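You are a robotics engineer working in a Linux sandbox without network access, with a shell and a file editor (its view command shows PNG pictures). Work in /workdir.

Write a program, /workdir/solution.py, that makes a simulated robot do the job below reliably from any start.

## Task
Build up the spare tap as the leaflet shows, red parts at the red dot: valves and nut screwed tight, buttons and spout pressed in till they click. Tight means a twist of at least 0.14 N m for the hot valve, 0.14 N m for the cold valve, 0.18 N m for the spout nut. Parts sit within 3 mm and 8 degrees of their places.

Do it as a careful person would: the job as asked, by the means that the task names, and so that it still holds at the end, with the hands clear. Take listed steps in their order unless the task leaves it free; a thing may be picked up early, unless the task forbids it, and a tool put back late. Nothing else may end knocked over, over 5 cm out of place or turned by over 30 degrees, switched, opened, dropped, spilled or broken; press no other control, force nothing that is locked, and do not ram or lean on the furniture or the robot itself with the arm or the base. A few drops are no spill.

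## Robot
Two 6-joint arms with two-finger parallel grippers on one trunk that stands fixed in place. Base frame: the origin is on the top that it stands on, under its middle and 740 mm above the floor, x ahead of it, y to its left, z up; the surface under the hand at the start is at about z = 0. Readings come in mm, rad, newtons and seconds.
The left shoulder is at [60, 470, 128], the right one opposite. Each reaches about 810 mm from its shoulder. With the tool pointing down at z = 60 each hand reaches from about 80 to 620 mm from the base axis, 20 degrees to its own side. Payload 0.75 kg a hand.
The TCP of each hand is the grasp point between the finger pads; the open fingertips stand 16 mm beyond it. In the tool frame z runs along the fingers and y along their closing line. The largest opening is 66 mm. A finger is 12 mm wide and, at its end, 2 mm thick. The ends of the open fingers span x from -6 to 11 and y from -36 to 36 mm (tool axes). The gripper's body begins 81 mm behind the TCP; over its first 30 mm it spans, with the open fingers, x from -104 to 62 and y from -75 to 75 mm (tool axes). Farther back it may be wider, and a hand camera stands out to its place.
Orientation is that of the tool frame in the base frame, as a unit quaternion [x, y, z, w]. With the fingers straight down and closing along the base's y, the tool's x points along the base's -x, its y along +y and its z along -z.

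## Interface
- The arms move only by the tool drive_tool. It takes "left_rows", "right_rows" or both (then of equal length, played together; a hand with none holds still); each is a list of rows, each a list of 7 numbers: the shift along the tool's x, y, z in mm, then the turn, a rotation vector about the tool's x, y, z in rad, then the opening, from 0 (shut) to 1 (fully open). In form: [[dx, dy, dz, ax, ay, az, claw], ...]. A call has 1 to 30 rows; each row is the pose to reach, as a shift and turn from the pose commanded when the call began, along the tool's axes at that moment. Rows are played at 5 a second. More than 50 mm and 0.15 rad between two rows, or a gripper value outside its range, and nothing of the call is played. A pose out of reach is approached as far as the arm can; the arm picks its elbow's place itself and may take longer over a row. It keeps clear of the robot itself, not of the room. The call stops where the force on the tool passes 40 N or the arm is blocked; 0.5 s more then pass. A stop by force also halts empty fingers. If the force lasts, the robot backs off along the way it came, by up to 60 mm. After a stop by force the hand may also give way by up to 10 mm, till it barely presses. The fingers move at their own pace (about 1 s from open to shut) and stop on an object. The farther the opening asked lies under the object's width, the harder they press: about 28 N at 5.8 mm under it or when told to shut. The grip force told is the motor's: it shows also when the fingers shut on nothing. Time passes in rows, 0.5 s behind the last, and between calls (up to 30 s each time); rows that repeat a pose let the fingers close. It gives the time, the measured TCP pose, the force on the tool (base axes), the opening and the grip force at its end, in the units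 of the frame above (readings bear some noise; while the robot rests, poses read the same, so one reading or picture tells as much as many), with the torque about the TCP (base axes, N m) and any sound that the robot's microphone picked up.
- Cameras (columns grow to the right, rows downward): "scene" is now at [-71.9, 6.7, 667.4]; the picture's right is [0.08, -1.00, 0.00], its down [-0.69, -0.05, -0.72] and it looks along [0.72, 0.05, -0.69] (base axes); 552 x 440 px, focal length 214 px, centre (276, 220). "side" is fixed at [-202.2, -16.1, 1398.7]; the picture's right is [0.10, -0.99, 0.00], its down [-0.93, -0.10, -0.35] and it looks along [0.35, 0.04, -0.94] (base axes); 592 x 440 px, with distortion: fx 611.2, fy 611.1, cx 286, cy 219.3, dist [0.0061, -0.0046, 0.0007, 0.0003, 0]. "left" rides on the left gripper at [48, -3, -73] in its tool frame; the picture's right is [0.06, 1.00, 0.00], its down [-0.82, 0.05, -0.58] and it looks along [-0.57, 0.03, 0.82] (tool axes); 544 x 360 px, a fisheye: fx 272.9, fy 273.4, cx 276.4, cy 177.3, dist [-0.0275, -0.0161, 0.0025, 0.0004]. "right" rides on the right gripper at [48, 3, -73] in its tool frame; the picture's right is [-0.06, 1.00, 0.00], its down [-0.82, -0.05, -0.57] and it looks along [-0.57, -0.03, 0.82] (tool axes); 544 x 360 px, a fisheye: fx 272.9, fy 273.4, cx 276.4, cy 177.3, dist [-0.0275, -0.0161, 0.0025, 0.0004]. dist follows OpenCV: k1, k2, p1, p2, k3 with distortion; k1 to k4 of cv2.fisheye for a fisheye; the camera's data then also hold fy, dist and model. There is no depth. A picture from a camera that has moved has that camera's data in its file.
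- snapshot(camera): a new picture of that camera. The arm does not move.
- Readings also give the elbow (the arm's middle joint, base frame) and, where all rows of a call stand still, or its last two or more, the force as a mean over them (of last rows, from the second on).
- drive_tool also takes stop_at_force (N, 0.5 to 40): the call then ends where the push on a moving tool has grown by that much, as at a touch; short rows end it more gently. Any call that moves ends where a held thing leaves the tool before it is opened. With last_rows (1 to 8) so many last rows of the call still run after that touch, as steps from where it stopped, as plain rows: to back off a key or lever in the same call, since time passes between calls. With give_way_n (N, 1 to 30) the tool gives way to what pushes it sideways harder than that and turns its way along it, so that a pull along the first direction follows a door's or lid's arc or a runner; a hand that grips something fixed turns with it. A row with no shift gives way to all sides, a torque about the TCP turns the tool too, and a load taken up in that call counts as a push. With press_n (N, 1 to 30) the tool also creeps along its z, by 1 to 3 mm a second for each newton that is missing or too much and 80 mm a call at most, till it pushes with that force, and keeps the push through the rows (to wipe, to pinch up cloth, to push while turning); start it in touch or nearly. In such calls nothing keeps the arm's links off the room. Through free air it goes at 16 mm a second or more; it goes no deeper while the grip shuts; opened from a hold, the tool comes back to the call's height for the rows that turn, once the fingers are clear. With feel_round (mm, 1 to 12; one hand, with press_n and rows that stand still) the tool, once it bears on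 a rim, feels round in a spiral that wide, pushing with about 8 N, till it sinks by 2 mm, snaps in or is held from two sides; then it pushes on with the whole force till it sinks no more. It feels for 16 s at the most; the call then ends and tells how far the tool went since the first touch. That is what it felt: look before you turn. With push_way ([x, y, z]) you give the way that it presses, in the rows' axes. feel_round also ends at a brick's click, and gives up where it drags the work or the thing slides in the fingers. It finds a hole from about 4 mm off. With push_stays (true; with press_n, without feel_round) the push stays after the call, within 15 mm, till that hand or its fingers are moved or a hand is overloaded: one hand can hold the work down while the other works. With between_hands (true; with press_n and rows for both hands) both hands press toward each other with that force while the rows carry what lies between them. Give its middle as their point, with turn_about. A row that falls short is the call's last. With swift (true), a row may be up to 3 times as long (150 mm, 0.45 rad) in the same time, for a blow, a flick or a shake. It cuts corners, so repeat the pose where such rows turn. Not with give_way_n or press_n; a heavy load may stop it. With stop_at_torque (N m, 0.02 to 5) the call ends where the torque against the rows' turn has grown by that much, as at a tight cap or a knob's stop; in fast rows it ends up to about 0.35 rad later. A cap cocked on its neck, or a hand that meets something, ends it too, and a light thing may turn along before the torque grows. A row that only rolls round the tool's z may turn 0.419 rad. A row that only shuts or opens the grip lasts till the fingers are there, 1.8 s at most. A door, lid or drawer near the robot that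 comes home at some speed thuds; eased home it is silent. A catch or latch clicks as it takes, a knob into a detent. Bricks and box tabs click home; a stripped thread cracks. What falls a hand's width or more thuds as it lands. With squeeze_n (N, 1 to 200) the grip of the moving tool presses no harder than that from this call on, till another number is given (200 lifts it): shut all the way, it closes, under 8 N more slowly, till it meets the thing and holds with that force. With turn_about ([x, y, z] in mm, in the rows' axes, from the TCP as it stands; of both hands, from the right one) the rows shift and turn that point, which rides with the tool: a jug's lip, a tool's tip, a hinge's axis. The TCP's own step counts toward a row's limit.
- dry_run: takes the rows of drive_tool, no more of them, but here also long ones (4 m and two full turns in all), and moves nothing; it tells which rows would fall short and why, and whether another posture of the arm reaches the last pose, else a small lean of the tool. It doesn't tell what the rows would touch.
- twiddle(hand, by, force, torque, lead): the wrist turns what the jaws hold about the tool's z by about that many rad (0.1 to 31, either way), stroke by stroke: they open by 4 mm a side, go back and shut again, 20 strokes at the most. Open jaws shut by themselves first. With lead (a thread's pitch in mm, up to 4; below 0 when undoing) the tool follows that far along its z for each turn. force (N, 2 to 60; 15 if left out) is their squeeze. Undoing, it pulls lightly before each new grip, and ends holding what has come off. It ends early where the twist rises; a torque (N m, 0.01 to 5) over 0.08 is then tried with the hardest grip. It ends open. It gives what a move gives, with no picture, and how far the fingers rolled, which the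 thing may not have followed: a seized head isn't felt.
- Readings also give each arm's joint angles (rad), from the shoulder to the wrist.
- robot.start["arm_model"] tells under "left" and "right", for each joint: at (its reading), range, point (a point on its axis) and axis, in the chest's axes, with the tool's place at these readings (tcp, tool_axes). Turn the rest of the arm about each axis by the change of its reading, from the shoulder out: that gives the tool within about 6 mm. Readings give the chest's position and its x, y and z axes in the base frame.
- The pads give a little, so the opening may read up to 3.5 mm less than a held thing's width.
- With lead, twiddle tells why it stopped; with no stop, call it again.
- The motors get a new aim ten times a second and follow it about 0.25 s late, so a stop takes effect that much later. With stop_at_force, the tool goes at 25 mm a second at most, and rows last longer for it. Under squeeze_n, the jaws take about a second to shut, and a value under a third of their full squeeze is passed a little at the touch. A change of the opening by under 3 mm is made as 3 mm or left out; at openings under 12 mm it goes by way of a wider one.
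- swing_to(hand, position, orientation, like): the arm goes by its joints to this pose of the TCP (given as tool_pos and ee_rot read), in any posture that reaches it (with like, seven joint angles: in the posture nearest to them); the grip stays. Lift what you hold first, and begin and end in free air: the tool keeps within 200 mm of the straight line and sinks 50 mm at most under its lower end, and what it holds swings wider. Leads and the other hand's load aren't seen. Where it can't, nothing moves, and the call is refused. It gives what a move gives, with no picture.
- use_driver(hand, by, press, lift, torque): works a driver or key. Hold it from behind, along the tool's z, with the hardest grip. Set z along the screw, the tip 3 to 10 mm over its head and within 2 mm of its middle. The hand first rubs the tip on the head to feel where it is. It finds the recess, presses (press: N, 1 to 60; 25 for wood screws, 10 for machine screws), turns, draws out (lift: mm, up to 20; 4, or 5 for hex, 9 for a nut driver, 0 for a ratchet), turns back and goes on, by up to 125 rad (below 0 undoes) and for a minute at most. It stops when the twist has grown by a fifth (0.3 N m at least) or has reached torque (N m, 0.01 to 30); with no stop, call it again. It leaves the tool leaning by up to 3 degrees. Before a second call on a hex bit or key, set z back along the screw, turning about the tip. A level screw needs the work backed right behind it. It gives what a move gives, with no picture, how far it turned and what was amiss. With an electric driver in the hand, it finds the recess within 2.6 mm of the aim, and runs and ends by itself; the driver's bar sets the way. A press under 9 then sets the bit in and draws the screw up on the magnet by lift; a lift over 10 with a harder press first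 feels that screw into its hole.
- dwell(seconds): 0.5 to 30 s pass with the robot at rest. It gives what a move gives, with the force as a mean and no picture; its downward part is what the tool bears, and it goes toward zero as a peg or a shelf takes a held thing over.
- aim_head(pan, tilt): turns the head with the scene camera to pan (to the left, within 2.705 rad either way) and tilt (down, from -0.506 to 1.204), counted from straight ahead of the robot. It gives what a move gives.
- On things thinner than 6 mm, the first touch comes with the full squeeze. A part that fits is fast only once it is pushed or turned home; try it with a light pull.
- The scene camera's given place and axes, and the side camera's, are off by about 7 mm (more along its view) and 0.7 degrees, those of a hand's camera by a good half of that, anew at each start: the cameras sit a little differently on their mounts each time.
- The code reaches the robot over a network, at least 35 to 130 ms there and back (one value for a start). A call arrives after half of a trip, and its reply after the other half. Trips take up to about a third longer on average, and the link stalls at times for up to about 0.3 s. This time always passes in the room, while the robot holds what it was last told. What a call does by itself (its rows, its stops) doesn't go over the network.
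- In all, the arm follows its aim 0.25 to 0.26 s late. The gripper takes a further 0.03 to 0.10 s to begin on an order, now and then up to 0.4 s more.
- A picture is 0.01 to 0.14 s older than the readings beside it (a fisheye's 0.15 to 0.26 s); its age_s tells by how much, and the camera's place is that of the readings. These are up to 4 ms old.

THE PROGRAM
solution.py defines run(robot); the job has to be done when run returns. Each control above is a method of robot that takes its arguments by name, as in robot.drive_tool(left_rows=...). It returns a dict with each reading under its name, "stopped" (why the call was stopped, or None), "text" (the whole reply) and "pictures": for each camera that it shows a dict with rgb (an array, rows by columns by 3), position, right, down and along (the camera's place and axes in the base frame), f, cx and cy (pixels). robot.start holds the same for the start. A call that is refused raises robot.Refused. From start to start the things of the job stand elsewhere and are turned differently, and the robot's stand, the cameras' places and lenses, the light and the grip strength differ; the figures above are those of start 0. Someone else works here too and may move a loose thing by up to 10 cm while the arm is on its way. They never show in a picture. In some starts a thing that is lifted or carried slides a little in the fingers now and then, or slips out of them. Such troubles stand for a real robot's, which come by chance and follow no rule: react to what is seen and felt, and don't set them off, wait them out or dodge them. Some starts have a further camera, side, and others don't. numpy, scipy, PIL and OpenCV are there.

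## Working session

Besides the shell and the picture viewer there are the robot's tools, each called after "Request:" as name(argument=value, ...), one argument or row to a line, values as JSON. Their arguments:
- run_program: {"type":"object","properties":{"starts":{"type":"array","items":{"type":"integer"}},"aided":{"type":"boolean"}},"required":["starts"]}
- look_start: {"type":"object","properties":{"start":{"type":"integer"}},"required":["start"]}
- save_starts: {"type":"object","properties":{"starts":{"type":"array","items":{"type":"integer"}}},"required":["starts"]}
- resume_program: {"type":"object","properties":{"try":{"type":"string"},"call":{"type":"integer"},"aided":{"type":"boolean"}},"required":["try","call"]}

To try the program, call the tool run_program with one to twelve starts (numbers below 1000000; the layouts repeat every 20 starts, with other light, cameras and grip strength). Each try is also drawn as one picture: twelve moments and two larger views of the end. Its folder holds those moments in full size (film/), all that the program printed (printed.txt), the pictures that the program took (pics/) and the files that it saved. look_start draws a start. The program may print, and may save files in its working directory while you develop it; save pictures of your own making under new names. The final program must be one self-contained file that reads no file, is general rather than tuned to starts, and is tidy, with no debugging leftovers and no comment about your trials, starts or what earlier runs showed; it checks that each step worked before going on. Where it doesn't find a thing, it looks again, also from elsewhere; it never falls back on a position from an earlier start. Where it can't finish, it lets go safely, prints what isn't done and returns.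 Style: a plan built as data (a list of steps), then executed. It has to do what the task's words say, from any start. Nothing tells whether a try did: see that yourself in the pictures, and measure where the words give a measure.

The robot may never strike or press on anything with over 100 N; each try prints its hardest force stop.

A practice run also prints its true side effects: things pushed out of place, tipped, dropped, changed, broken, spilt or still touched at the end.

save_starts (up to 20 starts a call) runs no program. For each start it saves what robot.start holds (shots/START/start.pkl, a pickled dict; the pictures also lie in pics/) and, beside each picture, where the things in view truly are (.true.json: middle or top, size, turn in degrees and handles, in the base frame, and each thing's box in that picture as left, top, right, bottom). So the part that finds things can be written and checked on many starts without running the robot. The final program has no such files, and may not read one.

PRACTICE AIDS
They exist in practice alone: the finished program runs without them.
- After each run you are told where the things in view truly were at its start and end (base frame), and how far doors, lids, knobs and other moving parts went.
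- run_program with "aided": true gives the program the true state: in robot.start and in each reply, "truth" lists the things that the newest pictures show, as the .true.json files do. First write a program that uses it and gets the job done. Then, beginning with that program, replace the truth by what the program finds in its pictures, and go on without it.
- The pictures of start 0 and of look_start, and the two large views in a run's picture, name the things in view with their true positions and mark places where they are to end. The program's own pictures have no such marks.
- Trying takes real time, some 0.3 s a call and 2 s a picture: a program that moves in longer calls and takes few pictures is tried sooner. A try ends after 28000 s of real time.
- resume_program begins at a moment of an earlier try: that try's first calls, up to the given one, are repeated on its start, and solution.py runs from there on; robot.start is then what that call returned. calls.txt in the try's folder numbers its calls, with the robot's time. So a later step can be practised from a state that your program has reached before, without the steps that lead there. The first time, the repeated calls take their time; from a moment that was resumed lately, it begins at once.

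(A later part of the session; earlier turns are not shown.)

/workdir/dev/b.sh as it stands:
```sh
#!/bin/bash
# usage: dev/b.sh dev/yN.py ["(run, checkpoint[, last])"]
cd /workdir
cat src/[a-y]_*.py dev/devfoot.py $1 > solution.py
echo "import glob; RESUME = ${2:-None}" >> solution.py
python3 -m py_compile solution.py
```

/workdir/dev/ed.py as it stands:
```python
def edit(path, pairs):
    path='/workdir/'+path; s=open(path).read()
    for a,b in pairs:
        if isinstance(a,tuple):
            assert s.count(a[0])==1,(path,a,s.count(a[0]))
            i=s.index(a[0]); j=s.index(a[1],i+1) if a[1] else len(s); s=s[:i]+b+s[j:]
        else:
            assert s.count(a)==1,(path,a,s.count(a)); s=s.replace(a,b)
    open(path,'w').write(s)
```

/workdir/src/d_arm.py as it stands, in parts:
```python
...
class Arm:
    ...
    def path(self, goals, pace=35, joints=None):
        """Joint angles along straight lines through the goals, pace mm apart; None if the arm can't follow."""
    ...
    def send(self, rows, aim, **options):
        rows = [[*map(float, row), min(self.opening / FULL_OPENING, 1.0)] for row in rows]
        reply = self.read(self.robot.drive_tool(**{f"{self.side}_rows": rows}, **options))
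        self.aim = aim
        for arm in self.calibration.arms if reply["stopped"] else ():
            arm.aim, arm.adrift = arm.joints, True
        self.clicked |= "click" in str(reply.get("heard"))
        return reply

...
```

```bash
cd /workdir && export OMP_NUM_THREADS=1 OPENBLAS_NUM_THREADS=1 && python3 - <<'E'
import sys; sys.path.insert(0,'dev')
from ed import edit
edit('src/d_arm.py',[('''        self.clicked |= "click" in str(reply.get("heard"))''','''        self.clicked |= any(sound in str(reply.get("heard")) for sound in ("click", "snap"))''')])
E
grep -n "heard" dev/mock.py dev/devfoot.py; cat dev/devfoot.py; dev/b.sh dev/y1.py
```

```text
# ======================= development only =======================
import pickle, os, time, copy, sys, traceback
np.set_printoptions(precision=1, suppress=True, linewidth=200)
VERB = [1]; NL = [0]; RECS = []; LOG = []
def say(*a):
    LOG.append(' '.join(str(x) for x in a))
    if RECS: open('trace.txt', 'a').write(LOG[-1] + '\n')
class Rec:
    """robot proxy that logs all calls"""
    def __init__(s, robot, start=None):
        s._r = robot; s.start = start or robot.start; s.Refused = robot.Refused; s.calls = 0; s.log = []; s.truth = robot.start.get('truth'); s.t = 0; s.shot = robot.start['pictures'].get('left'); s.known = {}; RECS.append(s)
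    def __getattr__(s, name):
        f = getattr(s._r, name)
        def call(**kw):
            t0 = time.time(); r = f(**kw); s.calls += 1; r['wall'] = time.time() - t0
            s.log.append((name, kw, {k: v for k, v in r.items() if k not in ('pictures', 'text')}))
            if 'truth' in r: s.truth = r['truth']
            if 't' in r: s.t = r['t']
            if name == 'snapshot': s.shot = r['pictures'][kw['camera']]
            extra = [l for l in r.get('text', '').split('\n') if name != 'snapshot' and l and not l.startswith(('t:', 'left', 'right', 'chest', 'head pan', 'stops so far'))]
            if extra or r.get('stopped'): say(f'   [{s.calls} {name}] ' + ' | '.join(extra))
            return r
        return call
ARMF = ('joints', 'width', 'mount', 'aim', 'opening', 'droop', 'adrift', 'clicked', 'force', 'torque')
def state_of(b):
    return dict(homes=[t.home for t in b.things], things=[(t.kind, t.colour, t.place.copy(), t.doubt.copy(), t.holder and t.holder.side, t.match) for t in b.things], stands={i: b.things.index(t.stand) for i, t in enumerate(b.things) if t.stand},
                arms={k: {f: copy.deepcopy(getattr(a, f)) for f in ARMF} for k, a in b.arms.items()},
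                cal=(b.calibration.base.copy(), b.calibration.state.copy(), b.calibration.doubt.copy()))
def set_state(b, st):
    b.things = []
    for kind, colour, place, doubt, holder, seen in st['things']:
        t = Thing(kind, place.copy(), doubt.copy(), colour); t.holder = holder and b.arms[holder]; t.match = seen; b.things.append(t)
    b.board, b.body = b.things[:2]
    for t, h in zip(b.things, st.get('homes') or [t.place for t in b.things]): t.home = h
    for i, k in st.get('stands', {}).items(): b.things[i].stand = b.things[k]
    for k, a in b.arms.items():
        for f in ARMF: setattr(a, f, copy.deepcopy(st['arms'][k].get(f, False)))
    b.calibration.base, b.calibration.state, b.calibration.doubt = (x.copy() for x in st['cal'])
_look = Bench.look
FOCUS = [None]
NAMES = {'jumper': 'jumper', 'washer': 'washer', 'valve': 't valve|d valve', 'seal': 'seal', 'nut': 'nut', 'shroud': 'shroud', 'head': 'head', 'button': 'button', 'spout': 'neck'}
HALF = {'jumper': 17.6, 'washer': 1.1, 'valve': 34.6, 'seal': 1.8, 'nut': 9.2, 'shroud': 17.2, 'head': 9.1, 'button': 5.7}
def true_of(b, part, truth=None, origin=None):
    """nearest true thing of that kind: centre in the board's frame, yaw, tilt"""
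    truth = truth or b.robot.truth
    if not truth: return None
    origin = ORIGIN[0] if origin is None else origin
    c = [(np.array(t['centre']) - origin, t['yaw'], t['tilt']) for t in truth if any(n in t['name'] for n in NAMES[part.kind].split('|'))]
    return min(c, key=lambda x: np.linalg.norm(x[0] - part.where()[:3, 3]), default=None)
ORIGIN = [np.zeros(3)]
def look(self, arm, picture=None, **kw):
    if picture is not None and self.robot.calls == 0: self.robot.shot = self.robot.start['pictures'][arm.side]
    picture = picture or self.snapshot(arm)
    before = state_of(self); e0 = arm.tool(); t0 = time.process_time()
    s = _look(self, arm, picture, **kw)
    d = step_to(e0, arm.tool()); p = FOCUS[0]
    shot = dict(self.robot.shot); ok, shot['rgb'] = cv2.imencode('.png', picture.rgb)
    pickle.dump(dict(shot=shot, side=arm.side, before=before, after=state_of(self), eye=picture.eye, match=s.match, truth=self.robot.truth, call=self.robot.calls, origin=ORIGIN[0],
                     focus=self.things.index(p) if p in self.things else None, matches={self.things.index(t): (m, s.samples[t]) for t, m in s.matches.items()}), open(f'L{NL[0]:03d}.pkl', 'wb'))
    line = f'  L{NL[0]} {arm.side[0]} c{self.robot.calls} m{s.match:.2f} corr{d[:3]} F{arm.force} cpu{time.process_time()-t0:.1f}'
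    if p is not None:
        W = p.where(); t = true_of(self, p)
        line += f' | {p.kind} m{s.matches.get(p, 0):.2f}/{s.samples.get(p, 0)} at{W[:3,3]} tilt{np.degrees(W[:2,2])} yaw{np.degrees(heading(W[:3,0])):.0f}'
        if p.holder: line += f' hand{p.place[:3,3]}'
        if t: line += f' true{t[0] - Z * HALF.get(p.kind, 0)} {t[1]} {t[2]}'
    say(line); NL[0] += 1
    return s
Bench.look = look
def traced(cls, name, show=lambda *a, **k: ''):
    f = getattr(cls, name)
    def g(self, *a, **k):
        r = f(self, *a, **k); say(f'    {name}', show(self, r, *a, **k)); return r
    setattr(cls, name, g)
def yaw_of(T): return np.degrees(heading(-T[:3, 0]))
traced(Arm, 'jaws', lambda s, r, *a, **k: f'{a[0]} -> {s.width} grip {s.robot.log[-1][2][s.side + "_gripper_force"]}')
traced(Arm, 'trim', lambda s, r, g, p, *a, **k: f'{r} c{s.robot.calls} miss{s.miss(g, p)[:3]}')
traced(Arm, 'peck', lambda s, r, st, p, *a, **k: f'c{s.robot.calls} step{st[:3]} -> {apply(s.tool(), p)} F{s.force}')
traced(Arm, 'roll', lambda s, r, a, *x, **k: f'{a:.3f} q{s.joints[5]:.3f} twist {s.twist():.2f} w{s.width} F{s.force}')
traced(Arm, 'bear', lambda s, r, f, p: f'{f[2]:.0f} F{s.force} T{10*s.torque} at{apply(s.tool(), p)} w{s.width}')
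traced(Fitter, 'travel', lambda s, r, g: f'{s.arm.side[0]} c{s.arm.robot.calls} to{g[:3,3]} yaw{yaw_of(g):.0f} miss{s.arm.miss(g, Z)[:3]} elbow{s.arm.joints[2]:.2f}')
def down(p, yaw=0): return pose(p, rot(Z * np.radians(yaw)) @ DOWN)
def lean(p, yaw, tilt): return pose(p, rot(Z * np.radians(yaw)) @ rot(-Y * np.radians(tilt)) @ DOWN)
def pack(p): return {k: (cv2.imencode('.png', v)[1] if k == 'rgb' else v) for k, v in p.shot.items()}, p.eye
def unpack(shot, eye):
    p = Picture({**shot, 'rgb': cv2.imdecode(shot['rgb'], 1)}); p.eye = eye; return p
_pinit = Picture.__init__
def pinit(self, shot): _pinit(self, shot); self.shot = shot
Picture.__init__ = pinit
traced(Fitter, 'inspect', lambda s, r, part, *a: f'{r} {part.kind} at{apply(part.place, Z * HALF.get(part.kind, 0))} tilt{np.degrees(tilt_of(part.place)):.0f} m{LASTF[0].match:.2f}/{LASTF[0].samples:.0f} true{true_of(s.bench, part)}')
_fits = fits_near; LASTF = [0]
def fits_near(*a):
    r = _fits(*a); LASTF[0] = r[0]; return r
traced(Fitter, 'choose_hand', lambda s, r, *a, **k: f'{r[0]:.0f} {r[1].side}' + (f' lean{np.degrees(angle_between(r[2].tool[:3, 2], -Z)):.0f} spare{r[2].spare} own{r[2].cost:.0f}' if r[2] else ''))
traced(Fitter, 'free_spot', lambda s, r, *a: f'{r[:3, 3]} tilt{np.degrees(tilt_of(r)):.0f}')
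def checkpoint(f, name, spare, hot, part=None):
    b = f.bench; gone = part is not None and part not in b.things
    if gone: b.things.append(part)
    st = state_of(b); st.update(calls=b.robot.calls, start={k: v for k, v in b.robot.start.items()}, NL=NL[0], origin=ORIGIN[0], arm=f.arm and f.arm.side, hold=f.hold and tuple(f.hold),
        spare=[b.things.index(t) for t in spare], hot=hot, part=b.things.index(part) if part else None, first=[pack(p) for p in f.first_round])
    if gone: b.things.remove(part)
    st['start']['pictures'] = {k: v for k, v in st['start']['pictures'].items() if k != 'side'}
    pickle.dump(st, open(f'ck_{name}.pkl', 'wb')); say('checkpoint', name, 'after call', b.robot.calls)
def restore(robot, path):
    st = pickle.load(open(path, 'rb'))
    f = Fitter(Rec(robot, st['start'])); b = f.bench; set_state(b, st); b.robot.calls = st['calls']; NL[0] = st['NL']; ORIGIN[0] = st['origin']
    f.arm = st['arm'] and b.arms[st['arm']]; f.hold = st.get('hold') and Hold(*st['hold']); f.first_round = [unpack(*p) for p in st.get('first', [])]
    return f, [b.things[i] for i in st['spare']], st['hot'], st['part'] and b.things[st['part']]
_print = print
def print(*a): say('PRINT', *a); _print(f'c{RECS[-1].calls}' if RECS else '', *a)
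real_run = run
def run(robot):
    t0 = time.time()
    try: experiment(robot)
    except Exception: print(traceback.format_exc()[-500:].replace('^', '').replace('~', ''))
    finally:
        print('wall', round(time.time() - t0), 'cpu', round(time.process_time()))
        if RECS: pickle.dump(RECS[-1].log, open('log.pkl', 'wb'))
```

```bash
cd /workdir/dev && export OMP_NUM_THREADS=1 OPENBLAS_NUM_THREADS=1 && cat mock.py | head -80; (time python3 mock.py 31) 2>&1 | tail -8
```

```text
"""kinematic stand-in for the robot: exercises the planning code"""
from lib import *
import lib
def mock(path):
    st=pickle.load(open(path,'rb'))
    class R(Fake):
        def __init__(s): s.start=st['start']
    f,spare,hot,part=restore(R(),path); lib.RECS.clear(); b=f.bench; b.robot.log=[(0,0,{'left_gripper_force':0,'right_gripper_force':0})]; b.robot.truth=None
    def send(a,rows,aim,**o):
        a.aim=aim; a.joints=aim-a.droop-SAG*a.linkage.forward(aim)[1][2]; a.width=a.opening or f.hold.width; b.robot.calls+=1; a.force=np.zeros(3)
        return {'stopped':None}
    def look(s,arm,picture=None):
        for t in s.things: t.match=0.3
    Arm.send=send; Arm.anchor=lambda a:setattr(a,'adrift',False); Bench.look=look; Fitter.watch_load=lambda s,p:None
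    Arm.twist=lambda a:0.6*(a.opening==0); Arm.bear=lambda a,*x:setattr(a,'clicked',True); lib.FRICTION_LAG=0; lib.SAG*=0
    for a in b.arms.values(): a.droop*=0
    if os.environ.get('SHIFT'): b.calibration.base[:2,3]-=eval(os.environ['SHIFT'])
    return f,spare,hot
if __name__=='__main__':
    f,spare,hot=mock(f'/workdir/runs/060_start{sys.argv[1]}/ck_0.pkl'); t0=time.time()
    for step in PLAN:
        port=step.port*hot; part=min((p for p in spare if (p.kind,p.colour)==(step.kind,step.colour)),key=lambda p:abs(p.place[1,3]-port)); spare.remove(part)
        lib.LOG.clear(); step.skill(f,part,port); lib._print(*[l.split()[1]+l.split()[2][0] for l in lib.LOG if 'choose' in l],end=' ')
    f.withdraw(False); lib._print('ok')
0l 0r 2r 2l 0l 0r 2l 4l 66r 0l 2l 5r 0r 0l 38r 99r 137r ok

real	0m58.684s
user	0m57.065s
sys	0m0.191s
```

Request:
run_program(
  starts=[40,41,42,43,44,45,46,47],
  aided=true,
)

```text
start 40: the program ran to its end; ended at 1504 s after 852 calls; force stops 0; side effects: none; picture: runs/064_start40/film.png
truly, at the start (base frame, mm): valve jumper middle [223.0, 140.0, 42.0], turned -90.0 degrees; fibre washer middle [223.0, 80.0, 35.0], turned -90.0 degrees; valve shroud middle [368.0, 145.0, 41.0], turned -90.0 degrees; cross head middle [338.0, 240.0, 33.0], turned -110.0 degrees; valve jumper middle [223.0, -180.0, 42.0], turned -90.0 degrees; fibre washer middle [223.0, -120.0, 35.0], turned -90.0 degrees; valve shroud middle [368.0, -185.0, 41.0], turned -90.0 degrees; cross head middle [338.0, -280.0, 33.0], turned -70.0 degrees; spout seal middle [223.0, 15.0, 36.0], turned -90.0 degrees; hot valve middle [298.0, 155.0, 60.0], turned -90.0 degrees; index button middle [253.0, 225.0, 30.0], turned -90.0 degrees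; cold valve middle [298.0, -195.0, 60.0], turned -90.0 degrees; index button middle [253.0, -265.0, 30.0], turned -90.0 degrees; spout nut middle [223.0, -55.0, 33.0], turned -90.0 degrees; swan neck spout middle [425.0, -205.0, 117.0], turned -180.0 degrees; mixer body middle [350.0, -20.0, 56.0], turned -90.0 degrees
truly, at the end (base frame, mm): valve jumper middle [323.0, 55.0, 78.0], turned -91.0 degrees; fibre washer middle [322.0, 55.0, 81.0], turned -66.0 degrees; valve shroud middle [322.0, 54.0, 99.0], turned -60.0 degrees; cross head middle [322.0, 55.0, 125.0], turned -179.0 degrees; valve jumper middle [321.0, -95.0, 78.0], turned -110.0 degrees; fibre washer middle [323.0, -96.0, 81.0], turned -112.0 degrees; valve shroud middle [322.0, -96.0, 99.0], turned 121.0 degrees; cross head middle [322.0, -96.0, 125.0], turned 1.0 degrees; spout seal middle [323.0, -20.0, 88.0], turned -106.0 degrees; hot valve middle [322.0, 55.0, 106.0], turned -110.0 degrees; index button middle [322.0, 55.0, 141.0], turned -74.0 degrees; cold valve middle [323.0, -95.0, 106.0], turned -88.0 degrees; index button middle [323.0, -95.0, 141.0], turned -59.0 degrees; spout nut middle [322.0, -20.0, 84.0], turned 154.0 degrees; swan neck spout middle [266.0, -20.0, 153.0], turned -91.0 degrees; mixer body middle [349.0, -20.0, 56.0], turned -90.0 degrees
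c42 jumper into the cold port: the jumper isn't where it was
c212 cold valve screwed tight: the right arm stopped: stopped in row 10 (right hand): the held thing left the tool; the commanded pose is now the measured one
c381 seal onto the middle port: the seal isn't where it was
c604 cross head onto the hot valve: the left arm stopped: stopped in row 12 (left hand): the held thing left the tool; the commanded pose is now the measured one
c852 done 236 looks
c852 wall 3034 cpu 308

start 41: the program ran to its end; ended at 1398 s after 799 calls; force stops 0; side effects: mx spout is still touched; picture: runs/064_start41/film.png
truly, at the start (base frame, mm): valve jumper middle [223.0, 140.0, 42.0], turned -90.0 degrees; fibre washer middle [223.0, 80.0, 35.0], turned -90.0 degrees; valve shroud middle [368.0, 145.0, 41.0], turned -90.0 degrees; cross head middle [338.0, 240.0, 33.0], turned -110.0 degrees; valve jumper middle [223.0, -180.0, 42.0], turned -90.0 degrees; fibre washer middle [223.0, -120.0, 35.0], turned -90.0 degrees; valve shroud middle [368.0, -185.0, 41.0], turned -90.0 degrees; cross head middle [338.0, -280.0, 33.0], turned -70.0 degrees; spout seal middle [223.0, 15.0, 36.0], turned -90.0 degrees; hot valve middle [298.0, 155.0, 60.0], turned -90.0 degrees; index button middle [253.0, 225.0, 30.0], turned -90.0 degrees; cold valve middle [298.0, -195.0, 60.0], turned -90.0 degrees; index button middle [253.0, -265.0, 30.0], turned -90.0 degrees; spout nut middle [223.0, -55.0, 33.0], turned -90.0 degrees; swan neck spout middle [425.0, -205.0, 117.0], turned 180.0 degrees; mixer body middle [350.0, -20.0, 56.0], turned -90.0 degrees
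truly, at the end (base frame, mm): valve jumper middle [325.0, 54.0, 81.0], turned -95.0 degrees; fibre washer middle [325.0, 54.0, 85.0], turned -79.0 degrees; valve shroud middle [325.0, 55.0, 103.0], turned -109.0 degrees; cross head middle [325.0, 57.0, 129.0], turned -94.0 degrees; valve jumper middle [316.0, -95.0, 94.0], turned -112.0 degrees; fibre washer middle [315.0, -95.0, 98.0], turned -107.0 degrees; valve shroud middle [315.0, -94.0, 116.0], turned -153.0 degrees; cross head middle [316.0, -91.0, 142.0], turned -3.0 degrees; spout seal middle [320.0, -20.0, 98.0], turned -109.0 degrees; hot valve middle [324.0, 56.0, 110.0], turned -104.0 degrees; index button middle [325.0, 59.0, 145.0], turned -122.0 degrees; cold valve middle [315.0, -94.0, 123.0], turned -78.0 degrees; index button middle [316.0, -91.0, 158.0], turned -110.0 degrees; spout nut middle [319.0, -21.0, 95.0], turned -155.0 degrees; swan neck spout middle [265.0, -9.0, 164.0], turned -96.0 degrees; mixer body middle [345.0, -25.0, 66.0], turned -93.0 degrees
c635 spout pressed in: the spout isn't where it was
c684 spout pressed in: the spout isn't where it was
c724 spout pressed in: the right arm stopped: stopped in row 5 (right hand): the arm was blocked; the commanded pose is now the measured one
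c734 spout pressed in: the right arm stopped: stopped in row 4 (right hand): the arm was blocked; the commanded pose is now the measured one
c744 spout pressed in: the right arm stopped: stopped in row 4 (right hand): the arm was blocked; the commanded pose is now the measured one
c790 spout pressed in: the spout doesn't go in
c799 spout pressed in: the right arm stopped: stopped in row 5 (right hand): the arm was blocked; the commanded pose is now the measured one
c799 r, *a, **k)); return r
  File "solution.py", line 868, in peck
    self.play([base + ways[:, 2] * rise * share for share in (0.6, 1, 1, 0.65, 0.35, 0.15, 0, 0)])
    
  File "solution.py", line 819, in play
    raise Setback(f"the {self.side} arm stopped: {stopped}")
<run_path>.Setback: the right arm stopped: stopped in row 5 (right hand): the arm was blocked; the commanded pose is now the measured one

c799 wall 3616 cpu 339

start 42: the program ran to its end; ended at 1606 s after 863 calls; force stops 0; side effects: none; picture: runs/064_start42/film.png
truly, at the start (base frame, mm): valve jumper middle [223.0, 140.0, 42.0], turned -90.0 degrees; fibre washer middle [223.0, 80.0, 35.0], turned -90.0 degrees; valve shroud middle [368.0, 145.0, 41.0], turned -90.0 degrees; cross head middle [338.0, 240.0, 33.0], turned -110.0 degrees; valve jumper middle [223.0, -180.0, 42.0], turned -90.0 degrees; fibre washer middle [223.0, -120.0, 35.0], turned -90.0 degrees; valve shroud middle [368.0, -185.0, 41.0], turned -90.0 degrees; cross head middle [338.0, -280.0, 33.0], turned -70.0 degrees; spout seal middle [223.0, 15.0, 36.0], turned -90.0 degrees; hot valve middle [298.0, 155.0, 60.0], turned -90.0 degrees; index button middle [253.0, 225.0, 30.0], turned -90.0 degrees; cold valve middle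 [298.0, -195.0, 60.0], turned -90.0 degrees; index button middle [253.0, -265.0, 30.0], turned -90.0 degrees; spout nut middle [223.0, -55.0, 33.0], turned -90.0 degrees; swan neck spout middle [425.0, -205.0, 117.0], turned -180.0 degrees; mixer body middle [350.0, -20.0, 56.0], turned -90.0 degrees
truly, at the end (base frame, mm): valve jumper middle [323.0, 54.0, 78.0], turned -90.0 degrees; fibre washer middle [323.0, 54.0, 81.0], turned -75.0 degrees; valve shroud middle [323.0, 54.0, 99.0], turned -117.0 degrees; cross head middle [323.0, 54.0, 125.0], turned -89.0 degrees; valve jumper middle [323.0, -95.0, 78.0], turned -105.0 degrees; fibre washer middle [322.0, -95.0, 81.0], turned -115.0 degrees; valve shroud middle [322.0, -96.0, 99.0], turned -120.0 degrees; cross head middle [322.0, -96.0, 125.0], turned 0.0 degrees; spout seal middle [323.0, -20.0, 88.0], turned -106.0 degrees; hot valve middle [323.0, 54.0, 106.0], turned -101.0 degrees; index button middle [323.0, 54.0, 141.0], turned -105.0 degrees; cold valve middle [323.0, -96.0, 106.0], turned -75.0 degrees; index button middle [323.0, -96.0, 141.0], turned -105.0 degrees; spout nut middle [323.0, -21.0, 84.0], turned 121.0 degrees; swan neck spout middle [331.0, -80.0, 152.0], turned 7.0 degrees; mixer leaflet middle [568.0, 202.0, 133.0], turned -89.0 degrees
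c686 spout pressed in: the spout isn't where it was
c748 spout pressed in: the spout isn't where it was
c775 spout pressed in: no sight of the spout
c800 spout pressed in: no hand gets at the spout
c821 spout pressed in: no sight of the spout
c842 spout pressed in: no sight of the spout
c863 spout pressed in: no sight of the spout
c863 
  File "solution.py", line 2174, in recover
    count[0] += 1; checkpoint(f, f'{n}_{count[0]}', spare, hot, p); _rec(self, p, port, lost)
                                                                    
  File "solution.py", line 1732, in recover
    self.find_again(part, port)
    
  File "solution.py", line 1591, in find_again
    raise Lost(f"no sight of the {part.kind}")
<run_path>.Lost: no sight of the spout

c863 wall 3295 cpu 507

start 43: the program ran to its end; ended at 1254 s after 703 calls; force stops 0; side effects: none; picture: runs/064_start43/film.png
truly, at the start (base frame, mm): valve jumper middle [173.0, 140.0, 42.0], turned -90.0 degrees; fibre washer middle [173.0, 80.0, 35.0], turned -90.0 degrees; valve shroud middle [318.0, 145.0, 41.0], turned -90.0 degrees; cross head middle [288.0, 240.0, 33.0], turned -110.0 degrees; valve jumper middle [173.0, -180.0, 42.0], turned -90.0 degrees; fibre washer middle [173.0, -120.0, 35.0], turned -90.0 degrees; valve shroud middle [318.0, -185.0, 41.0], turned -90.0 degrees; cross head middle [288.0, -280.0, 33.0], turned -70.0 degrees; spout seal middle [173.0, 15.0, 36.0], turned -90.0 degrees; hot valve middle [248.0, 155.0, 60.0], turned -90.0 degrees; index button middle [203.0, 225.0, 30.0], turned -90.0 degrees; cold valve middle [248.0, -195.0, 60.0], turned -90.0 degrees; index button middle [203.0, -265.0, 30.0], turned -90.0 degrees; spout nut middle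 [173.0, -55.0, 33.0], turned -90.0 degrees; swan neck spout middle [375.0, -205.0, 117.0], turned -180.0 degrees; mixer body middle [300.0, -20.0, 56.0], turned -90.0 degrees
truly, at the end (base frame, mm): valve jumper middle [273.0, 56.0, 78.0], turned -76.0 degrees; fibre washer middle [272.0, 55.0, 81.0], turned -106.0 degrees; valve shroud middle [272.0, 56.0, 99.0], turned -106.0 degrees; cross head middle [273.0, 56.0, 125.0], turned -90.0 degrees; valve jumper middle [272.0, -95.0, 78.0], turned -90.0 degrees; fibre washer middle [273.0, -94.0, 81.0], turned -121.0 degrees; valve shroud middle [272.0, -95.0, 99.0], turned -135.0 degrees; cross head middle [272.0, -94.0, 125.0], turned -87.0 degrees; spout seal middle [273.0, -19.0, 88.0], turned -111.0 degrees; hot valve middle [273.0, 56.0, 106.0], turned -106.0 degrees; index button middle [273.0, 56.0, 141.0], turned -116.0 degrees; cold valve middle [273.0, -94.0, 106.0], turned -72.0 degrees; index button middle [273.0, -94.0, 141.0], turned -110.0 degrees; spout nut middle [273.0, -19.0, 84.0], turned -126.0 degrees; swan neck spout middle [216.0, -19.0, 153.0], turned -90.0 degrees; mixer leaflet middle [525.0, 199.0, 133.0], turned -91.0 degrees
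c128 washer onto the hot port: the washer isn't where it was
c475 cross head onto the cold valve: the right arm stopped: stopped in row 8 (right hand): the held thing left the tool; the commanded pose is now the measured one
c512 cross head onto the cold valve: no sight of the head
c703 done 217 looks
c703 wall 2354 cpu 284

start 44: the program ran to its end; ended at 1711 s after 840 calls; force stops 0; side effects: mx body tipped; picture: runs/064_start44/film.png
truly, at the start (base frame, mm): valve jumper middle [223.0, 140.0, 42.0], turned -90.0 degrees; fibre washer middle [223.0, 80.0, 35.0], turned -90.0 degrees; valve shroud middle [368.0, 145.0, 41.0], turned -90.0 degrees; cross head middle [338.0, 240.0, 33.0], turned -110.0 degrees; valve jumper middle [223.0, -180.0, 42.0], turned -90.0 degrees; fibre washer middle [223.0, -120.0, 35.0], turned -90.0 degrees; valve shroud middle [368.0, -185.0, 41.0], turned -90.0 degrees; cross head middle [338.0, -280.0, 33.0], turned -70.0 degrees; spout seal middle [223.0, 15.0, 36.0], turned -90.0 degrees; hot valve middle [298.0, 155.0, 60.0], turned -90.0 degrees; index button middle [253.0, 225.0, 30.0], turned -90.0 degrees; cold valve middle [298.0, -195.0, 60.0], turned -90.0 degrees; index button middle [253.0, -265.0, 30.0], turned -90.0 degrees; spout nut middle [223.0, -55.0, 33.0], turned -90.0 degrees; swan neck spout middle [425.0, -205.0, 117.0], turned -180.0 degrees; mixer body middle [350.0, -20.0, 56.0], turned -90.0 degrees
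truly, at the end (base frame, mm): valve jumper middle [210.0, 20.0, 59.0], turned -63.0 degrees; fibre washer middle [207.0, 18.0, 61.0], turned -59.0 degrees; valve shroud middle [191.0, 11.0, 66.0], turned -76.0 degrees; cross head middle [169.0, 0.0, 75.0], turned -65.0 degrees; valve jumper middle [278.0, -113.0, 69.0], turned -76.0 degrees; fibre washer middle [276.0, -115.0, 70.0], turned -68.0 degrees; valve shroud middle [260.0, -122.0, 75.0], turned -75.0 degrees; cross head middle [238.0, -133.0, 84.0], turned 19.0 degrees; spout seal middle [236.0, -51.0, 68.0], turned -67.0 degrees; hot valve middle [186.0, 8.0, 70.0], turned -67.0 degrees; index button middle [156.0, -7.0, 81.0], turned -57.0 degrees; cold valve middle [255.0, -125.0, 79.0], turned -67.0 degrees; index button middle [225.0, -140.0, 90.0], turned -63.0 degrees; spout nut middle [239.0, -50.0, 67.0], turned -72.0 degrees; swan neck spout middle [152.0, -69.0, 47.0], turned -72.0 degrees; mixer body middle [270.0, -32.0, 83.0], turned -63.0 degrees
c577 spout pressed in: the spout isn't where it was
c612 spout pressed in: no sight of the spout
c647 spout pressed in: no sight of the spout
c737 spout pressed in: the spout isn't where it was
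c773 spout pressed in: no sight of the spout
c801 spout pressed in: no hand gets at the spout
c840 spout pressed in: no sight of the spout
c840 
  File "solution.py", line 2174, in recover
    count[0] += 1; checkpoint(f, f'{n}_{count[0]}', spare, hot, p); _rec(self, p, port, lost)
                                                                    
  File "solution.py", line 1732, in recover
    self.find_again(part, port)
    
  File "solution.py", line 1591, in find_again
    raise Lost(f"no sight of the {part.kind}")
<run_path>.Lost: no sight of the spout

c840 wall 3255 cpu 579

start 45: the program ran to its end; ended at 1648 s after 821 calls; force stops 1, the hardest at 46 N; side effects: mx spout is still touched; picture: runs/064_start45/film.png
truly, at the start (base frame, mm): valve jumper middle [173.0, 140.0, 42.0], turned -90.0 degrees; fibre washer middle [173.0, 80.0, 35.0], turned -90.0 degrees; valve shroud middle [318.0, 145.0, 41.0], turned -90.0 degrees; cross head middle [288.0, 240.0, 33.0], turned -110.0 degrees; valve jumper middle [173.0, -180.0, 42.0], turned -90.0 degrees; fibre washer middle [173.0, -120.0, 35.0], turned -90.0 degrees; valve shroud middle [318.0, -185.0, 41.0], turned -90.0 degrees; cross head middle [288.0, -280.0, 33.0], turned -70.0 degrees; spout seal middle [173.0, 15.0, 36.0], turned -90.0 degrees; hot valve middle [248.0, 155.0, 60.0], turned -90.0 degrees; index button middle [203.0, 225.0, 30.0], turned -90.0 degrees; cold valve middle [248.0, -195.0, 60.0], turned -90.0 degrees; index button middle [203.0, -265.0, 30.0], turned -90.0 degrees; spout nut middle [173.0, -55.0, 33.0], turned -90.0 degrees; swan neck spout middle [375.0, -205.0, 117.0], turned -180.0 degrees; mixer body middle [300.0, -20.0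, 56.0], turned -90.0 degrees
truly, at the end (base frame, mm): valve jumper middle [274.0, 55.0, 78.0], turned -74.0 degrees; fibre washer middle [273.0, 55.0, 81.0], turned -53.0 degrees; valve shroud middle [273.0, 55.0, 99.0], turned -135.0 degrees; cross head middle [273.0, 55.0, 125.0], turned -89.0 degrees; valve jumper middle [273.0, -94.0, 78.0], turned -105.0 degrees; fibre washer middle [272.0, -94.0, 81.0], turned -96.0 degrees; valve shroud middle [272.0, -94.0, 99.0], turned 135.0 degrees; cross head middle [273.0, -95.0, 125.0], turned 0.0 degrees; spout seal middle [273.0, -19.0, 88.0], turned -91.0 degrees; hot valve middle [273.0, 56.0, 106.0], turned -103.0 degrees; index button middle [273.0, 56.0, 141.0], turned -117.0 degrees; cold valve middle [272.0, -94.0, 106.0], turned -70.0 degrees; index button middle [272.0, -94.0, 141.0], turned -90.0 degrees; spout nut middle [273.0, -19.0, 84.0], turned 165.0 degrees; swan neck spout middle [278.0, -78.0, 153.0], turned 5.0 degrees; mixer body middle [299.0, -19.0, 56.0], turned -90.0 degrees
c277 spout nut screwed tight: the nut isn't where it was
c642 spout pressed in: the spout isn't where it was
c676 spout pressed in: no sight of the spout
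c702 spout pressed in: no hand gets at the spout
c730 spout pressed in: no sight of the spout
c758 spout pressed in: no sight of the spout
c792 spout pressed in: the spout isn't where it was
c821 spout pressed in: the right arm stopped: stopped in row 18 (right hand): the force on the tool passed its limit at 46 N (the readings are from after the stop); the commanded pose is now the measured one
c821 
  File "solution.py", line 844, in follow
    self.play(aims[:-1] + [aims[-1] - share * change for share in ease])
    
  File "solution.py", line 819, in play
    raise Setback(f"the {self.side} arm stopped: {stopped}")
<run_path>.Setback: the right arm stopped: stopped in row 18 (right hand): the force on the tool passed its limit at 46 N (the readings are from after the stop); the commanded pose is now the measured one

c821 wall 3220 cpu 544

start 46: the program ran to its end; ended at 112 s after 53 calls; force stops 0; side effects: none; picture: runs/064_start46/film.png
truly, at the start (base frame, mm): valve jumper middle [223.0, 140.0, 42.0], turned -90.0 degrees; fibre washer middle [223.0, 80.0, 35.0], turned -90.0 degrees; valve shroud middle [368.0, 145.0, 41.0], turned -90.0 degrees; cross head middle [338.0, 240.0, 33.0], turned -110.0 degrees; valve jumper middle [223.0, -180.0, 42.0], turned -90.0 degrees; fibre washer middle [223.0, -120.0, 35.0], turned -90.0 degrees; valve shroud middle [368.0, -185.0, 41.0], turned -90.0 degrees; cross head middle [338.0, -280.0, 33.0], turned -70.0 degrees; spout seal middle [223.0, 15.0, 36.0], turned -90.0 degrees; hot valve middle [298.0, 155.0, 60.0], turned -90.0 degrees; index button middle [253.0, 225.0, 30.0], turned -90.0 degrees; cold valve middle [298.0, -195.0, 60.0], turned -90.0 degrees; index button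 middle [253.0, -265.0, 30.0], turned -90.0 degrees; spout nut middle [223.0, -55.0, 33.0], turned -90.0 degrees; swan neck spout middle [425.0, -205.0, 117.0], turned 180.0 degrees; mixer body middle [350.0, -20.0, 56.0], turned -90.0 degrees
truly, at the end (base frame, mm): valve jumper middle [223.0, 140.0, 42.0], turned -90.0 degrees; fibre washer middle [223.0, 80.0, 35.0], turned -90.0 degrees; valve shroud middle [368.0, 145.0, 41.0], turned -90.0 degrees; cross head middle [338.0, 240.0, 33.0], turned -110.0 degrees; valve jumper middle [223.0, -180.0, 42.0], turned -90.0 degrees; fibre washer middle [223.0, -120.0, 35.0], turned -90.0 degrees; valve shroud middle [368.0, -185.0, 41.0], turned -90.0 degrees; cross head middle [338.0, -280.0, 33.0], turned -70.0 degrees; spout seal middle [223.0, 15.0, 36.0], turned -90.0 degrees; hot valve middle [298.0, 155.0, 60.0], turned -90.0 degrees; index button middle [253.0, 225.0, 30.0], turned -90.0 degrees; cold valve middle [298.0, -195.0, 60.0], turned -90.0 degrees; index button middle [253.0, -265.0, 30.0], turned -90.0 degrees; spout nut middle [223.0, -55.0, 33.0], turned -90.0 degrees; swan neck spout middle [425.0, -205.0, 117.0], turned 180.0 degrees; mixer leaflet middle [576.0, 219.0, 133.0], turned -87.0 degrees
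c53 Traceback (most recent call last):
  File "solution.py", line 2166, in run
    try: experiment(robot)
         
  File "solution.py", line 2196, in experiment
    hot = f.survey(spare); say('SURVEY', hot, [(t.kind, t.place[:3, 3]) for t in spare])
  File "solution.py", line 1559, in survey
    raise Setback("no sight of the " + ", ".join(sorted({part.kind for part in parts if part not in things})))
<run_path>.Setback: no sight of the button

c53 wall 475 cpu 107

start 47: the program ran to its end; ended at 1115 s after 665 calls; force stops 0; side effects: none; picture: runs/064_start47/film.png
truly, at the start (base frame, mm): valve jumper middle [223.0, 140.0, 42.0], turned -90.0 degrees; fibre washer middle [223.0, 80.0, 35.0], turned -90.0 degrees; valve shroud middle [368.0, 145.0, 41.0], turned -90.0 degrees; cross head middle [338.0, 240.0, 33.0], turned -110.0 degrees; valve jumper middle [223.0, -180.0, 42.0], turned -90.0 degrees; fibre washer middle [223.0, -120.0, 35.0], turned -90.0 degrees; valve shroud middle [368.0, -185.0, 41.0], turned -90.0 degrees; cross head middle [338.0, -280.0, 33.0], turned -70.0 degrees; spout seal middle [223.0, 15.0, 36.0], turned -90.0 degrees; hot valve middle [298.0, 155.0, 60.0], turned -90.0 degrees; index button middle [253.0, 225.0, 30.0], turned -90.0 degrees; cold valve middle [298.0, -195.0, 60.0], turned -90.0 degrees; index button middle [253.0, -265.0, 30.0], turned -90.0 degrees; spout nut middle [223.0, -55.0, 33.0], turned -90.0 degrees; swan neck spout middle [425.0, -205.0, 117.0], turned 180.0 degrees; mixer body middle [350.0, -20.0, 56.0], turned -90.0 degrees
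truly, at the end (base frame, mm): valve jumper middle [323.0, 53.0, 78.0], turned -89.0 degrees; fibre washer middle [322.0, 54.0, 81.0], turned -75.0 degrees; valve shroud middle [323.0, 53.0, 99.0], turned -120.0 degrees; cross head middle [323.0, 54.0, 125.0], turned -89.0 degrees; valve jumper middle [322.0, -96.0, 78.0], turned -91.0 degrees; fibre washer middle [322.0, -95.0, 81.0], turned -112.0 degrees; valve shroud middle [323.0, -96.0, 99.0], turned -134.0 degrees; cross head middle [323.0, -96.0, 125.0], turned 0.0 degrees; spout seal middle [323.0, -20.0, 88.0], turned -105.0 degrees; hot valve middle [322.0, 54.0, 106.0], turned -97.0 degrees; index button middle [322.0, 54.0, 141.0], turned -102.0 degrees; cold valve middle [322.0, -96.0, 106.0], turned -75.0 degrees; index button middle [322.0, -96.0, 141.0], turned -104.0 degrees; spout nut middle [322.0, -21.0, 84.0], turned 103.0 degrees; swan neck spout middle [266.0, -21.0, 153.0], turned -90.0 degrees; mixer body middle [349.0, -21.0, 56.0], turned -90.0 degrees
c178 cold valve screwed tight: the right arm stopped: stopped in row 10 (right hand): the held thing left the tool; the commanded pose is now the measured one
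c665 done 182 looks
c665 wall 2569 cpu 231
```

```bash
cd /workdir; cat dev/t.sh; for s in 41 42; do echo == $s; awk '/STEP 14/{p=1} p' runs/064_start$s/trace.txt | head -42 | cut -c1-200; done
```

```text
#!/bin/bash
# t.sh RUN START [from-pattern [to-pattern]]: the trace, compactly
d=/workdir/runs/$(printf %03d $1)_start$2
sed -n "/${3:-.}/,/${4:-NOTHING}/p" $d/trace.txt | sed 's/  */ /g; s/\[ /[/g; s/ \]/]/g; s/\. / /g; s/\.\]/]/g; s/ cpu[0-9.]*//; s/ corr\[[^]]*\]//; /^ L[0-9]/s/ F\[[^]]*\]//; s/\.0 \([0-9]*\)$/ \1/' | cut -c1-${W:-200}
== 41
STEP 14 spout pressed in
    choose_hand 40 right lean20 spare20 own0
    travel l c568 to[-109.3  359.7  217. ] yaw-40 miss[ 1.   0.2 -2.6] elbow2.04
    travel r c569 to[ 110.7 -284.   108.1] yaw90 miss[-0.3 -0.8 -0.9] elbow1.79
  L160 r c570 m0.23 corr[-0.   0.9  0.2] F[-2.  -0.2 -0.4] cpu0.4 | spout m0.27/165 at[ 112.9 -245.3    0.8] tilt[-0.7  2.2] yaw-90 true[ 110. -185.   92.] -179.0 3
  L161 r c572 m0.24 corr[ 0.   0.1 -0.4] F[-3.5 -0.8  0.4] cpu0.3 | spout m0.25/210 at[ 112.8 -244.8    0.9] tilt[-0.7  2. ] yaw-90 true[ 110. -185.   92.] -179.0 3
    trim None c572 miss[ 0.5  0.7 -0.7]
    jaws 0 -> 16.0 grip 29.2
  L162 r c575 m0.24 corr[ 0.   0.1 -0.1] F[ 1.   1.6 -1.2] cpu0.3 | spout m0.23/193 at[ 112.5 -245.4    1. ] tilt[-0.8  2.2] yaw-89 true[ 110. -185.   93.] -179.0 3
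  L163 r c577 m0.28 corr[ 0.1  0.1 -0. ] F[-0.1  0.8 -3. ] cpu0.3 | spout m0.26/219 at[ 112.  -245.1   50.5] tilt[-0.8  1.5] yaw-89 hand[34.4 -0.1 99.9] true[ 109. -186.  143.] -179.0 3
    travel r c578 to[ 10.3  -0.2 191.2] yaw104 miss[ 1.9 -0.7 -3.7] elbow1.05
  L164 r c579 m0.22 corr[0.5 0.3 0.2] F[ 0.1  0.  -1.4] cpu0.3 | spout m0.26/216 at[ 8.8  1.1 89.6] tilt[ 0.1 -0.2] yaw-75 hand[34.3 -0.  99.8] true[ -6.  56. 182.] -166.0 1
  L165 r c581 m0.24 corr[-0.2 -0.  -0. ] F[1.4 3.  0.1] cpu0.3 | spout m0.28/220 at[10.2  1.6 78.5] tilt[-0.2 -0.2] yaw-75 hand[34.2  0.1 99.7] true[ -5.  57. 171.] -166.0 1
    peck c582 step[ -0.1  -1.7 -13. ] -> [ 9.6 -1.1 64.9] F[1.8 2.  1.3]
    peck c583 step[ 0.2  0.5 -8.9] -> [ 9.7 -1.  55.5] F[1.3 3.1 0.5]
    peck c584 step[ 0.1  0.4 -9.5] -> [ 9.9 -1.1 44.9] F[1.5 2.8 0.6]
    peck c585 step[-0.1  0.2 -6.4] -> [10.  -1.4 40.8] F[1.2 2.1 0.2]
  L166 r c586 m0.24 corr[-0.2 -0.   0.3] F[1.2 2.1 0.2] cpu0.3 | spout m0.26/194 at[10.  -1.5 41.2] tilt[-0.1  0.2] yaw-75 hand[34.2 -0.1 99.5] true[ -5.  55. 134.] -165.0 1
    travel r c589 to[-149.9    0.7  190. ] yaw-0 miss[-0.1 -0.4 -3.4] elbow1.25
  L167 r c590 m0.19 corr[-0.4 -0.3 -0. ] F[-0.7 -0.3 -0.6] cpu0.3 | spout m0.25/135 at[10.3 -0.8 36. ] tilt[-0.7  2.2] yaw-74 true[ -5.  57. 128.] -165.0 2
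    choose_hand 78 right lean40 spare20 own0
    travel r c591 to[-35.9  -9.3 141. ] yaw18 miss[-1.1 -3.   1.2] elbow1.60
  L168 r c592 m0.22 corr[ 0.4 -0.3 -0.2] F[0.6 3.5 0.9] cpu0.4 | spout m0.24/192 at[ 8.5 -0.9 35.6] tilt[-0.5  1.9] yaw-75 true[ -5.  57. 128.] -165.0 2
  L169 r c594 m0.20 corr[ 0.5 -0.2 -0.2] F[-0.9 -3.  -0.3] cpu0.4 | spout m0.22/213 at[ 8.  -0.9 35.5] tilt[-0.5  1.9] yaw-76 true[ -5.  57. 128.] -165.0 2
    trim None c596 miss[-0.2 -0.5 -0.5]
    jaws 0 -> 16.0 grip 28.8
    travel r c602 to[-150.     0.8  190. ] yaw-0 miss[ 0.1 -0.2  2.3] elbow1.25
  L170 r c603 m0.16 corr[-0.4 -0.4  0.3] F[0.5 3.6 1.4] cpu0.3 | spout m0.12/94 at[10.9 -0.2 35. ] tilt[-2.4  0.1] yaw-1 true[-49.   0. 128.] -90.0 2
    choose_hand 137 right lean78 spare20 own0
    travel r c604 to[ -9.4 -49.9 194.4] yaw-24 miss[-0.2 -0.4 -4.9] elbow2.22
  L171 r c605 m0.24 corr[0.4 0.2 0.8] F[0.3 0.1 1.4] cpu0.3 | spout m0.27/205 at[ 8.1  0.9 35.1] tilt[-1.1 -0.1] yaw1 true[-49.   0. 128.] -90.0 2
  L172 r c607 m0.21 corr[-0.1 -0.1  0.2] F[-2.3 -1.7  0.7] cpu0.2 | spout m0.21/266 at[ 8.2  0.8 35.4] tilt[-1.1 -0.3] yaw1 true[-49.   0. 128.] -90.0 2
    trim None c611 miss[-0.3 -0.1 -1.1]
    jaws 0 -> 17.2 grip 28.7
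    bear 4 F[-1.5 -1.3  3.5] T[0.6 0.5 0.5] at[ 10.8   0.  195.1] w17.2
    bear 6 F[ 0.3 -0.9  3.1] T[ 0.1 -0.2  0.5] at[ 11.3  -0.2 195.1] w17.2
    bear 7 F[-0.7  0.1  8.9] T[ 1.4 -1.2  0.6] at[ 11.1  -0.2 194.9] w17.2
    bear 8 F[-0.1  0.6  6.3] T[ 0.  -1.2 -0.8] at[ 10.8  -0.1 195. ] w17.2
    bear 10 F[-1.2 -0.7 11.9] T[ 0.5 -0.5  0.7] at[ 10.8   0.4 195.1] w17.2
    bear 12 F[-0.7  0.3 10.1] T[-0.6 -0.8 -0.8] at[ 10.7   0.4 195.2] w17.2
    bear 13 F[ 0.7  0.1 12.3] T[ 0.7 -1.4 -0.5] at[ 10.    0.8 194.9] w17.2
    bear 14 F[ 0.4  1.  14.4] T[ 1.1 -1.5  0. ] at[  9.5   1.  194.4] w17.2
== 42
STEP 14 spout pressed in
    choose_hand 40 right lean20 spare20 own0
    travel l c627 to[-112.6  358.8  215.9] yaw-40 miss[-1.4  1.9 -1.8] elbow2.03
    travel r c628 to[ 110.4 -284.3  108.2] yaw91 miss[3.6 1.  0.7] elbow1.78
  L162 r c629 m0.25 corr[0.1 0.5 0.3] F[-2.9 -0.4 -0.5] cpu0.3 | spout m0.28/172 at[ 112.1 -245.     0.9] tilt[-1.   2.4] yaw-93 true[ 108. -185.   92.] -177.0 3
  L163 r c631 m0.23 corr[-0.1  0.  -0.2] F[-1.8 -1.2 -0.7] cpu0.2 | spout m0.22/219 at[ 111.9 -246.2    0.9] tilt[-1.  3.] yaw-93 true[ 108. -185.   92.] -177.0 3
    trim None c631 miss[-0.9 -0.1 -0.4]
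    jaws 0 -> 16.0 grip 33.1
  L164 r c634 m0.23 corr[-0.  0.  0.] F[0.5 0.4 1.7] cpu0.2 | spout m0.23/205 at[ 111.8 -246.7    0.9] tilt[-0.6  3.2] yaw-94 true[ 108. -185.   93.] -176.0 3
  L165 r c636 m0.30 corr[ 0.2 -0.  -0. ] F[-0.1  0.6 -3.2] cpu0.3 | spout m0.23/232 at[ 111.5 -248.8   48.8] tilt[-0.4  4.1] yaw-93 hand[37.9  1.1 98.7] true[ 107. -186.  141.] -175.0 2
    travel r c637 to[  9.9  -0.9 191.2] yaw106 miss[ 0.8 -0.  -2.9] elbow1.07
  L166 r c638 m0.23 corr[-0.3 -0.2  0.2] F[-2.3 -3.  -2.8] cpu0.2 | spout m0.21/231 at[ 8.9 -0.1 88.7] tilt[-0.2 -0.5] yaw-75 hand[37.9  0.7 98.7] true[-12.  52. 186.] -158.0 2
  L167 r c640 m0.26 corr[-0.   0.1  0.1] F[1.1 1.7 0.7] cpu0.2 | spout m0.19/231 at[11.2  0.8 80.6] tilt[-0.5 -0.4] yaw-75 hand[37.8  0.4 98.6] true[-10.  53. 177.] -158.0 2
    peck c641 step[ -1.6  -1.6 -15.1] -> [ 9.8 -1.8 63.3] F[1.4 2.7 0.6]
    peck c642 step[-0.1  0.5 -7.3] -> [10.  -2.  55.8] F[0.8 2.6 0.1]
    peck c643 step[-0.1  0.7 -9.8] -> [10.1 -1.1 48.8] F[0.8 2.7 0.4]
    peck c644 step[ -0.2  -0.2 -10.3] -> [ 9.1 -1.4 38.2] F[1.3 1.2 0.8]
  L168 r c645 m0.26 corr[ 0.2 -0.1  0.1] F[1.3 1.2 0.8] cpu0.3 | spout m0.19/205 at[ 9.7 -1.7 38.3] tilt[-0.3 -0.1] yaw-76 hand[38.  -0.  98.5] true[-12.  51. 133.] -157.0 0
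    travel r c648 to[-150.3    0.1  190. ] yaw-0 miss[0.7 1.9 0.4] elbow1.24
  L169 r c649 m0.22 corr[0.3 0.4 0.6] F[ 1.  -0.4 -0.1] cpu0.3 | spout m0.25/131 at[ 9.8 -1.4 35.6] tilt[-0.7  2.4] yaw-69 true[-14.  54. 128.] -156.0 3
    choose_hand 76 right lean40 spare20 own0
    travel r c650 to[-35.1 -13.8 140.8] yaw23 miss[-0.8 -2.6  2. ] elbow1.63
  L170 r c651 m0.24 corr[-0.5  0.4  0.5] F[0.5 4.5 0.7] cpu0.4 | spout m0.25/191 at[ 7.4 -1.5 35.5] tilt[-0.4  2.4] yaw-67 true[-14.  54. 128.] -156.0 3
  L171 r c653 m0.21 corr[-0.3 -0.2 -0.2] F[-1.7 -2.2 -0.2] cpu0.3 | spout m0.21/203 at[ 6.2 -1.9 35.4] tilt[-0.3  2.4] yaw-68 true[-14.  54. 128.] -156.0 3
    trim None c653 miss[ 0.6 -0.2 -0.9]
    jaws 0 -> 16.0 grip 32.9
    travel r c659 to[-150.4    0.2  190. ] yaw-0 miss[-0.6  0.8  2.7] elbow1.24
  L172 r c660 m0.20 corr[0.1 0.4 0.5] F[0.4 4.1 1.2] cpu0.3 | spout m0.17/140 at[10.3 -0.5 36.2] tilt[-2.3  0.9] yaw2 true[-50.  -3. 128.] -88.0 3
    choose_hand 77 right lean40 spare20 own0
    travel r c661 to[  8.  -45.5 142. ] yaw94 miss[ 0.2 -0.9 -1.5] elbow1.75
  L173 r c662 m0.23 corr[-0.2  0.2  0.3] F[0.8 0.2 1.5] cpu0.4 | spout m0.25/188 at[10.1  0.3 35.6] tilt[-2.5 -0.2] yaw4 true[-50.  -3. 128.] -88.0 3
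  L174 r c664 m0.24 corr[0.2 0.  0.2] F[-1.4 -3.3 -0.2] cpu0.3 | spout m0.21/211 at[10.1 -1.2 35.7] tilt[-2.5 -0.2] yaw5 true[-50.  -3. 128.] -88.0 3
    trim None c665 miss[-0.2 -0.5 -1. ]
    jaws 0 -> 16.0 grip 33.3
    travel r c671 to[-150.6    0.1  190. ] yaw-0 miss[-0.7  0.6  2.7] elbow1.24
  L175 r c672 m0.19 corr[0.1 0.4 0.5] F[-0.1  4.7  0.7] cpu0.3 | spout m0.12/141 at[10.1 -0.6 36.4] tilt[-2.9  0.9] yaw4 true[-50.   0. 128.] -90.0 3
    choose_hand 78 right lean40 spare20 own0
    travel r c673 to[  8.3 -45.5 142.2] yaw96 miss[-1.2 -0.7 -0.7] elbow1.74
  L176 r c674 m0.24 corr[0.2 0.2 0.3] F[0.2 0.1 0.7] cpu0.4 | spout m0.26/187 at[10.2 -1.4 35.2] tilt[-2.5  0.5] yaw5 true[-50.   0. 128.] -90.0 3
  L177 r c676 m0.25 corr[-0.3  0.2 -0.1] F[-1.2 -2.  -0.8] cpu0.3 | spout m0.21/206 at[10.1 -1.3 35.3] tilt[-2.4  0. ] yaw5 true[-50.   0. 128.] -90.0 3
    trim None c679 miss[-1.  -0.1 -1.2]
    jaws 0 -> 15.8 grip 33.2
```

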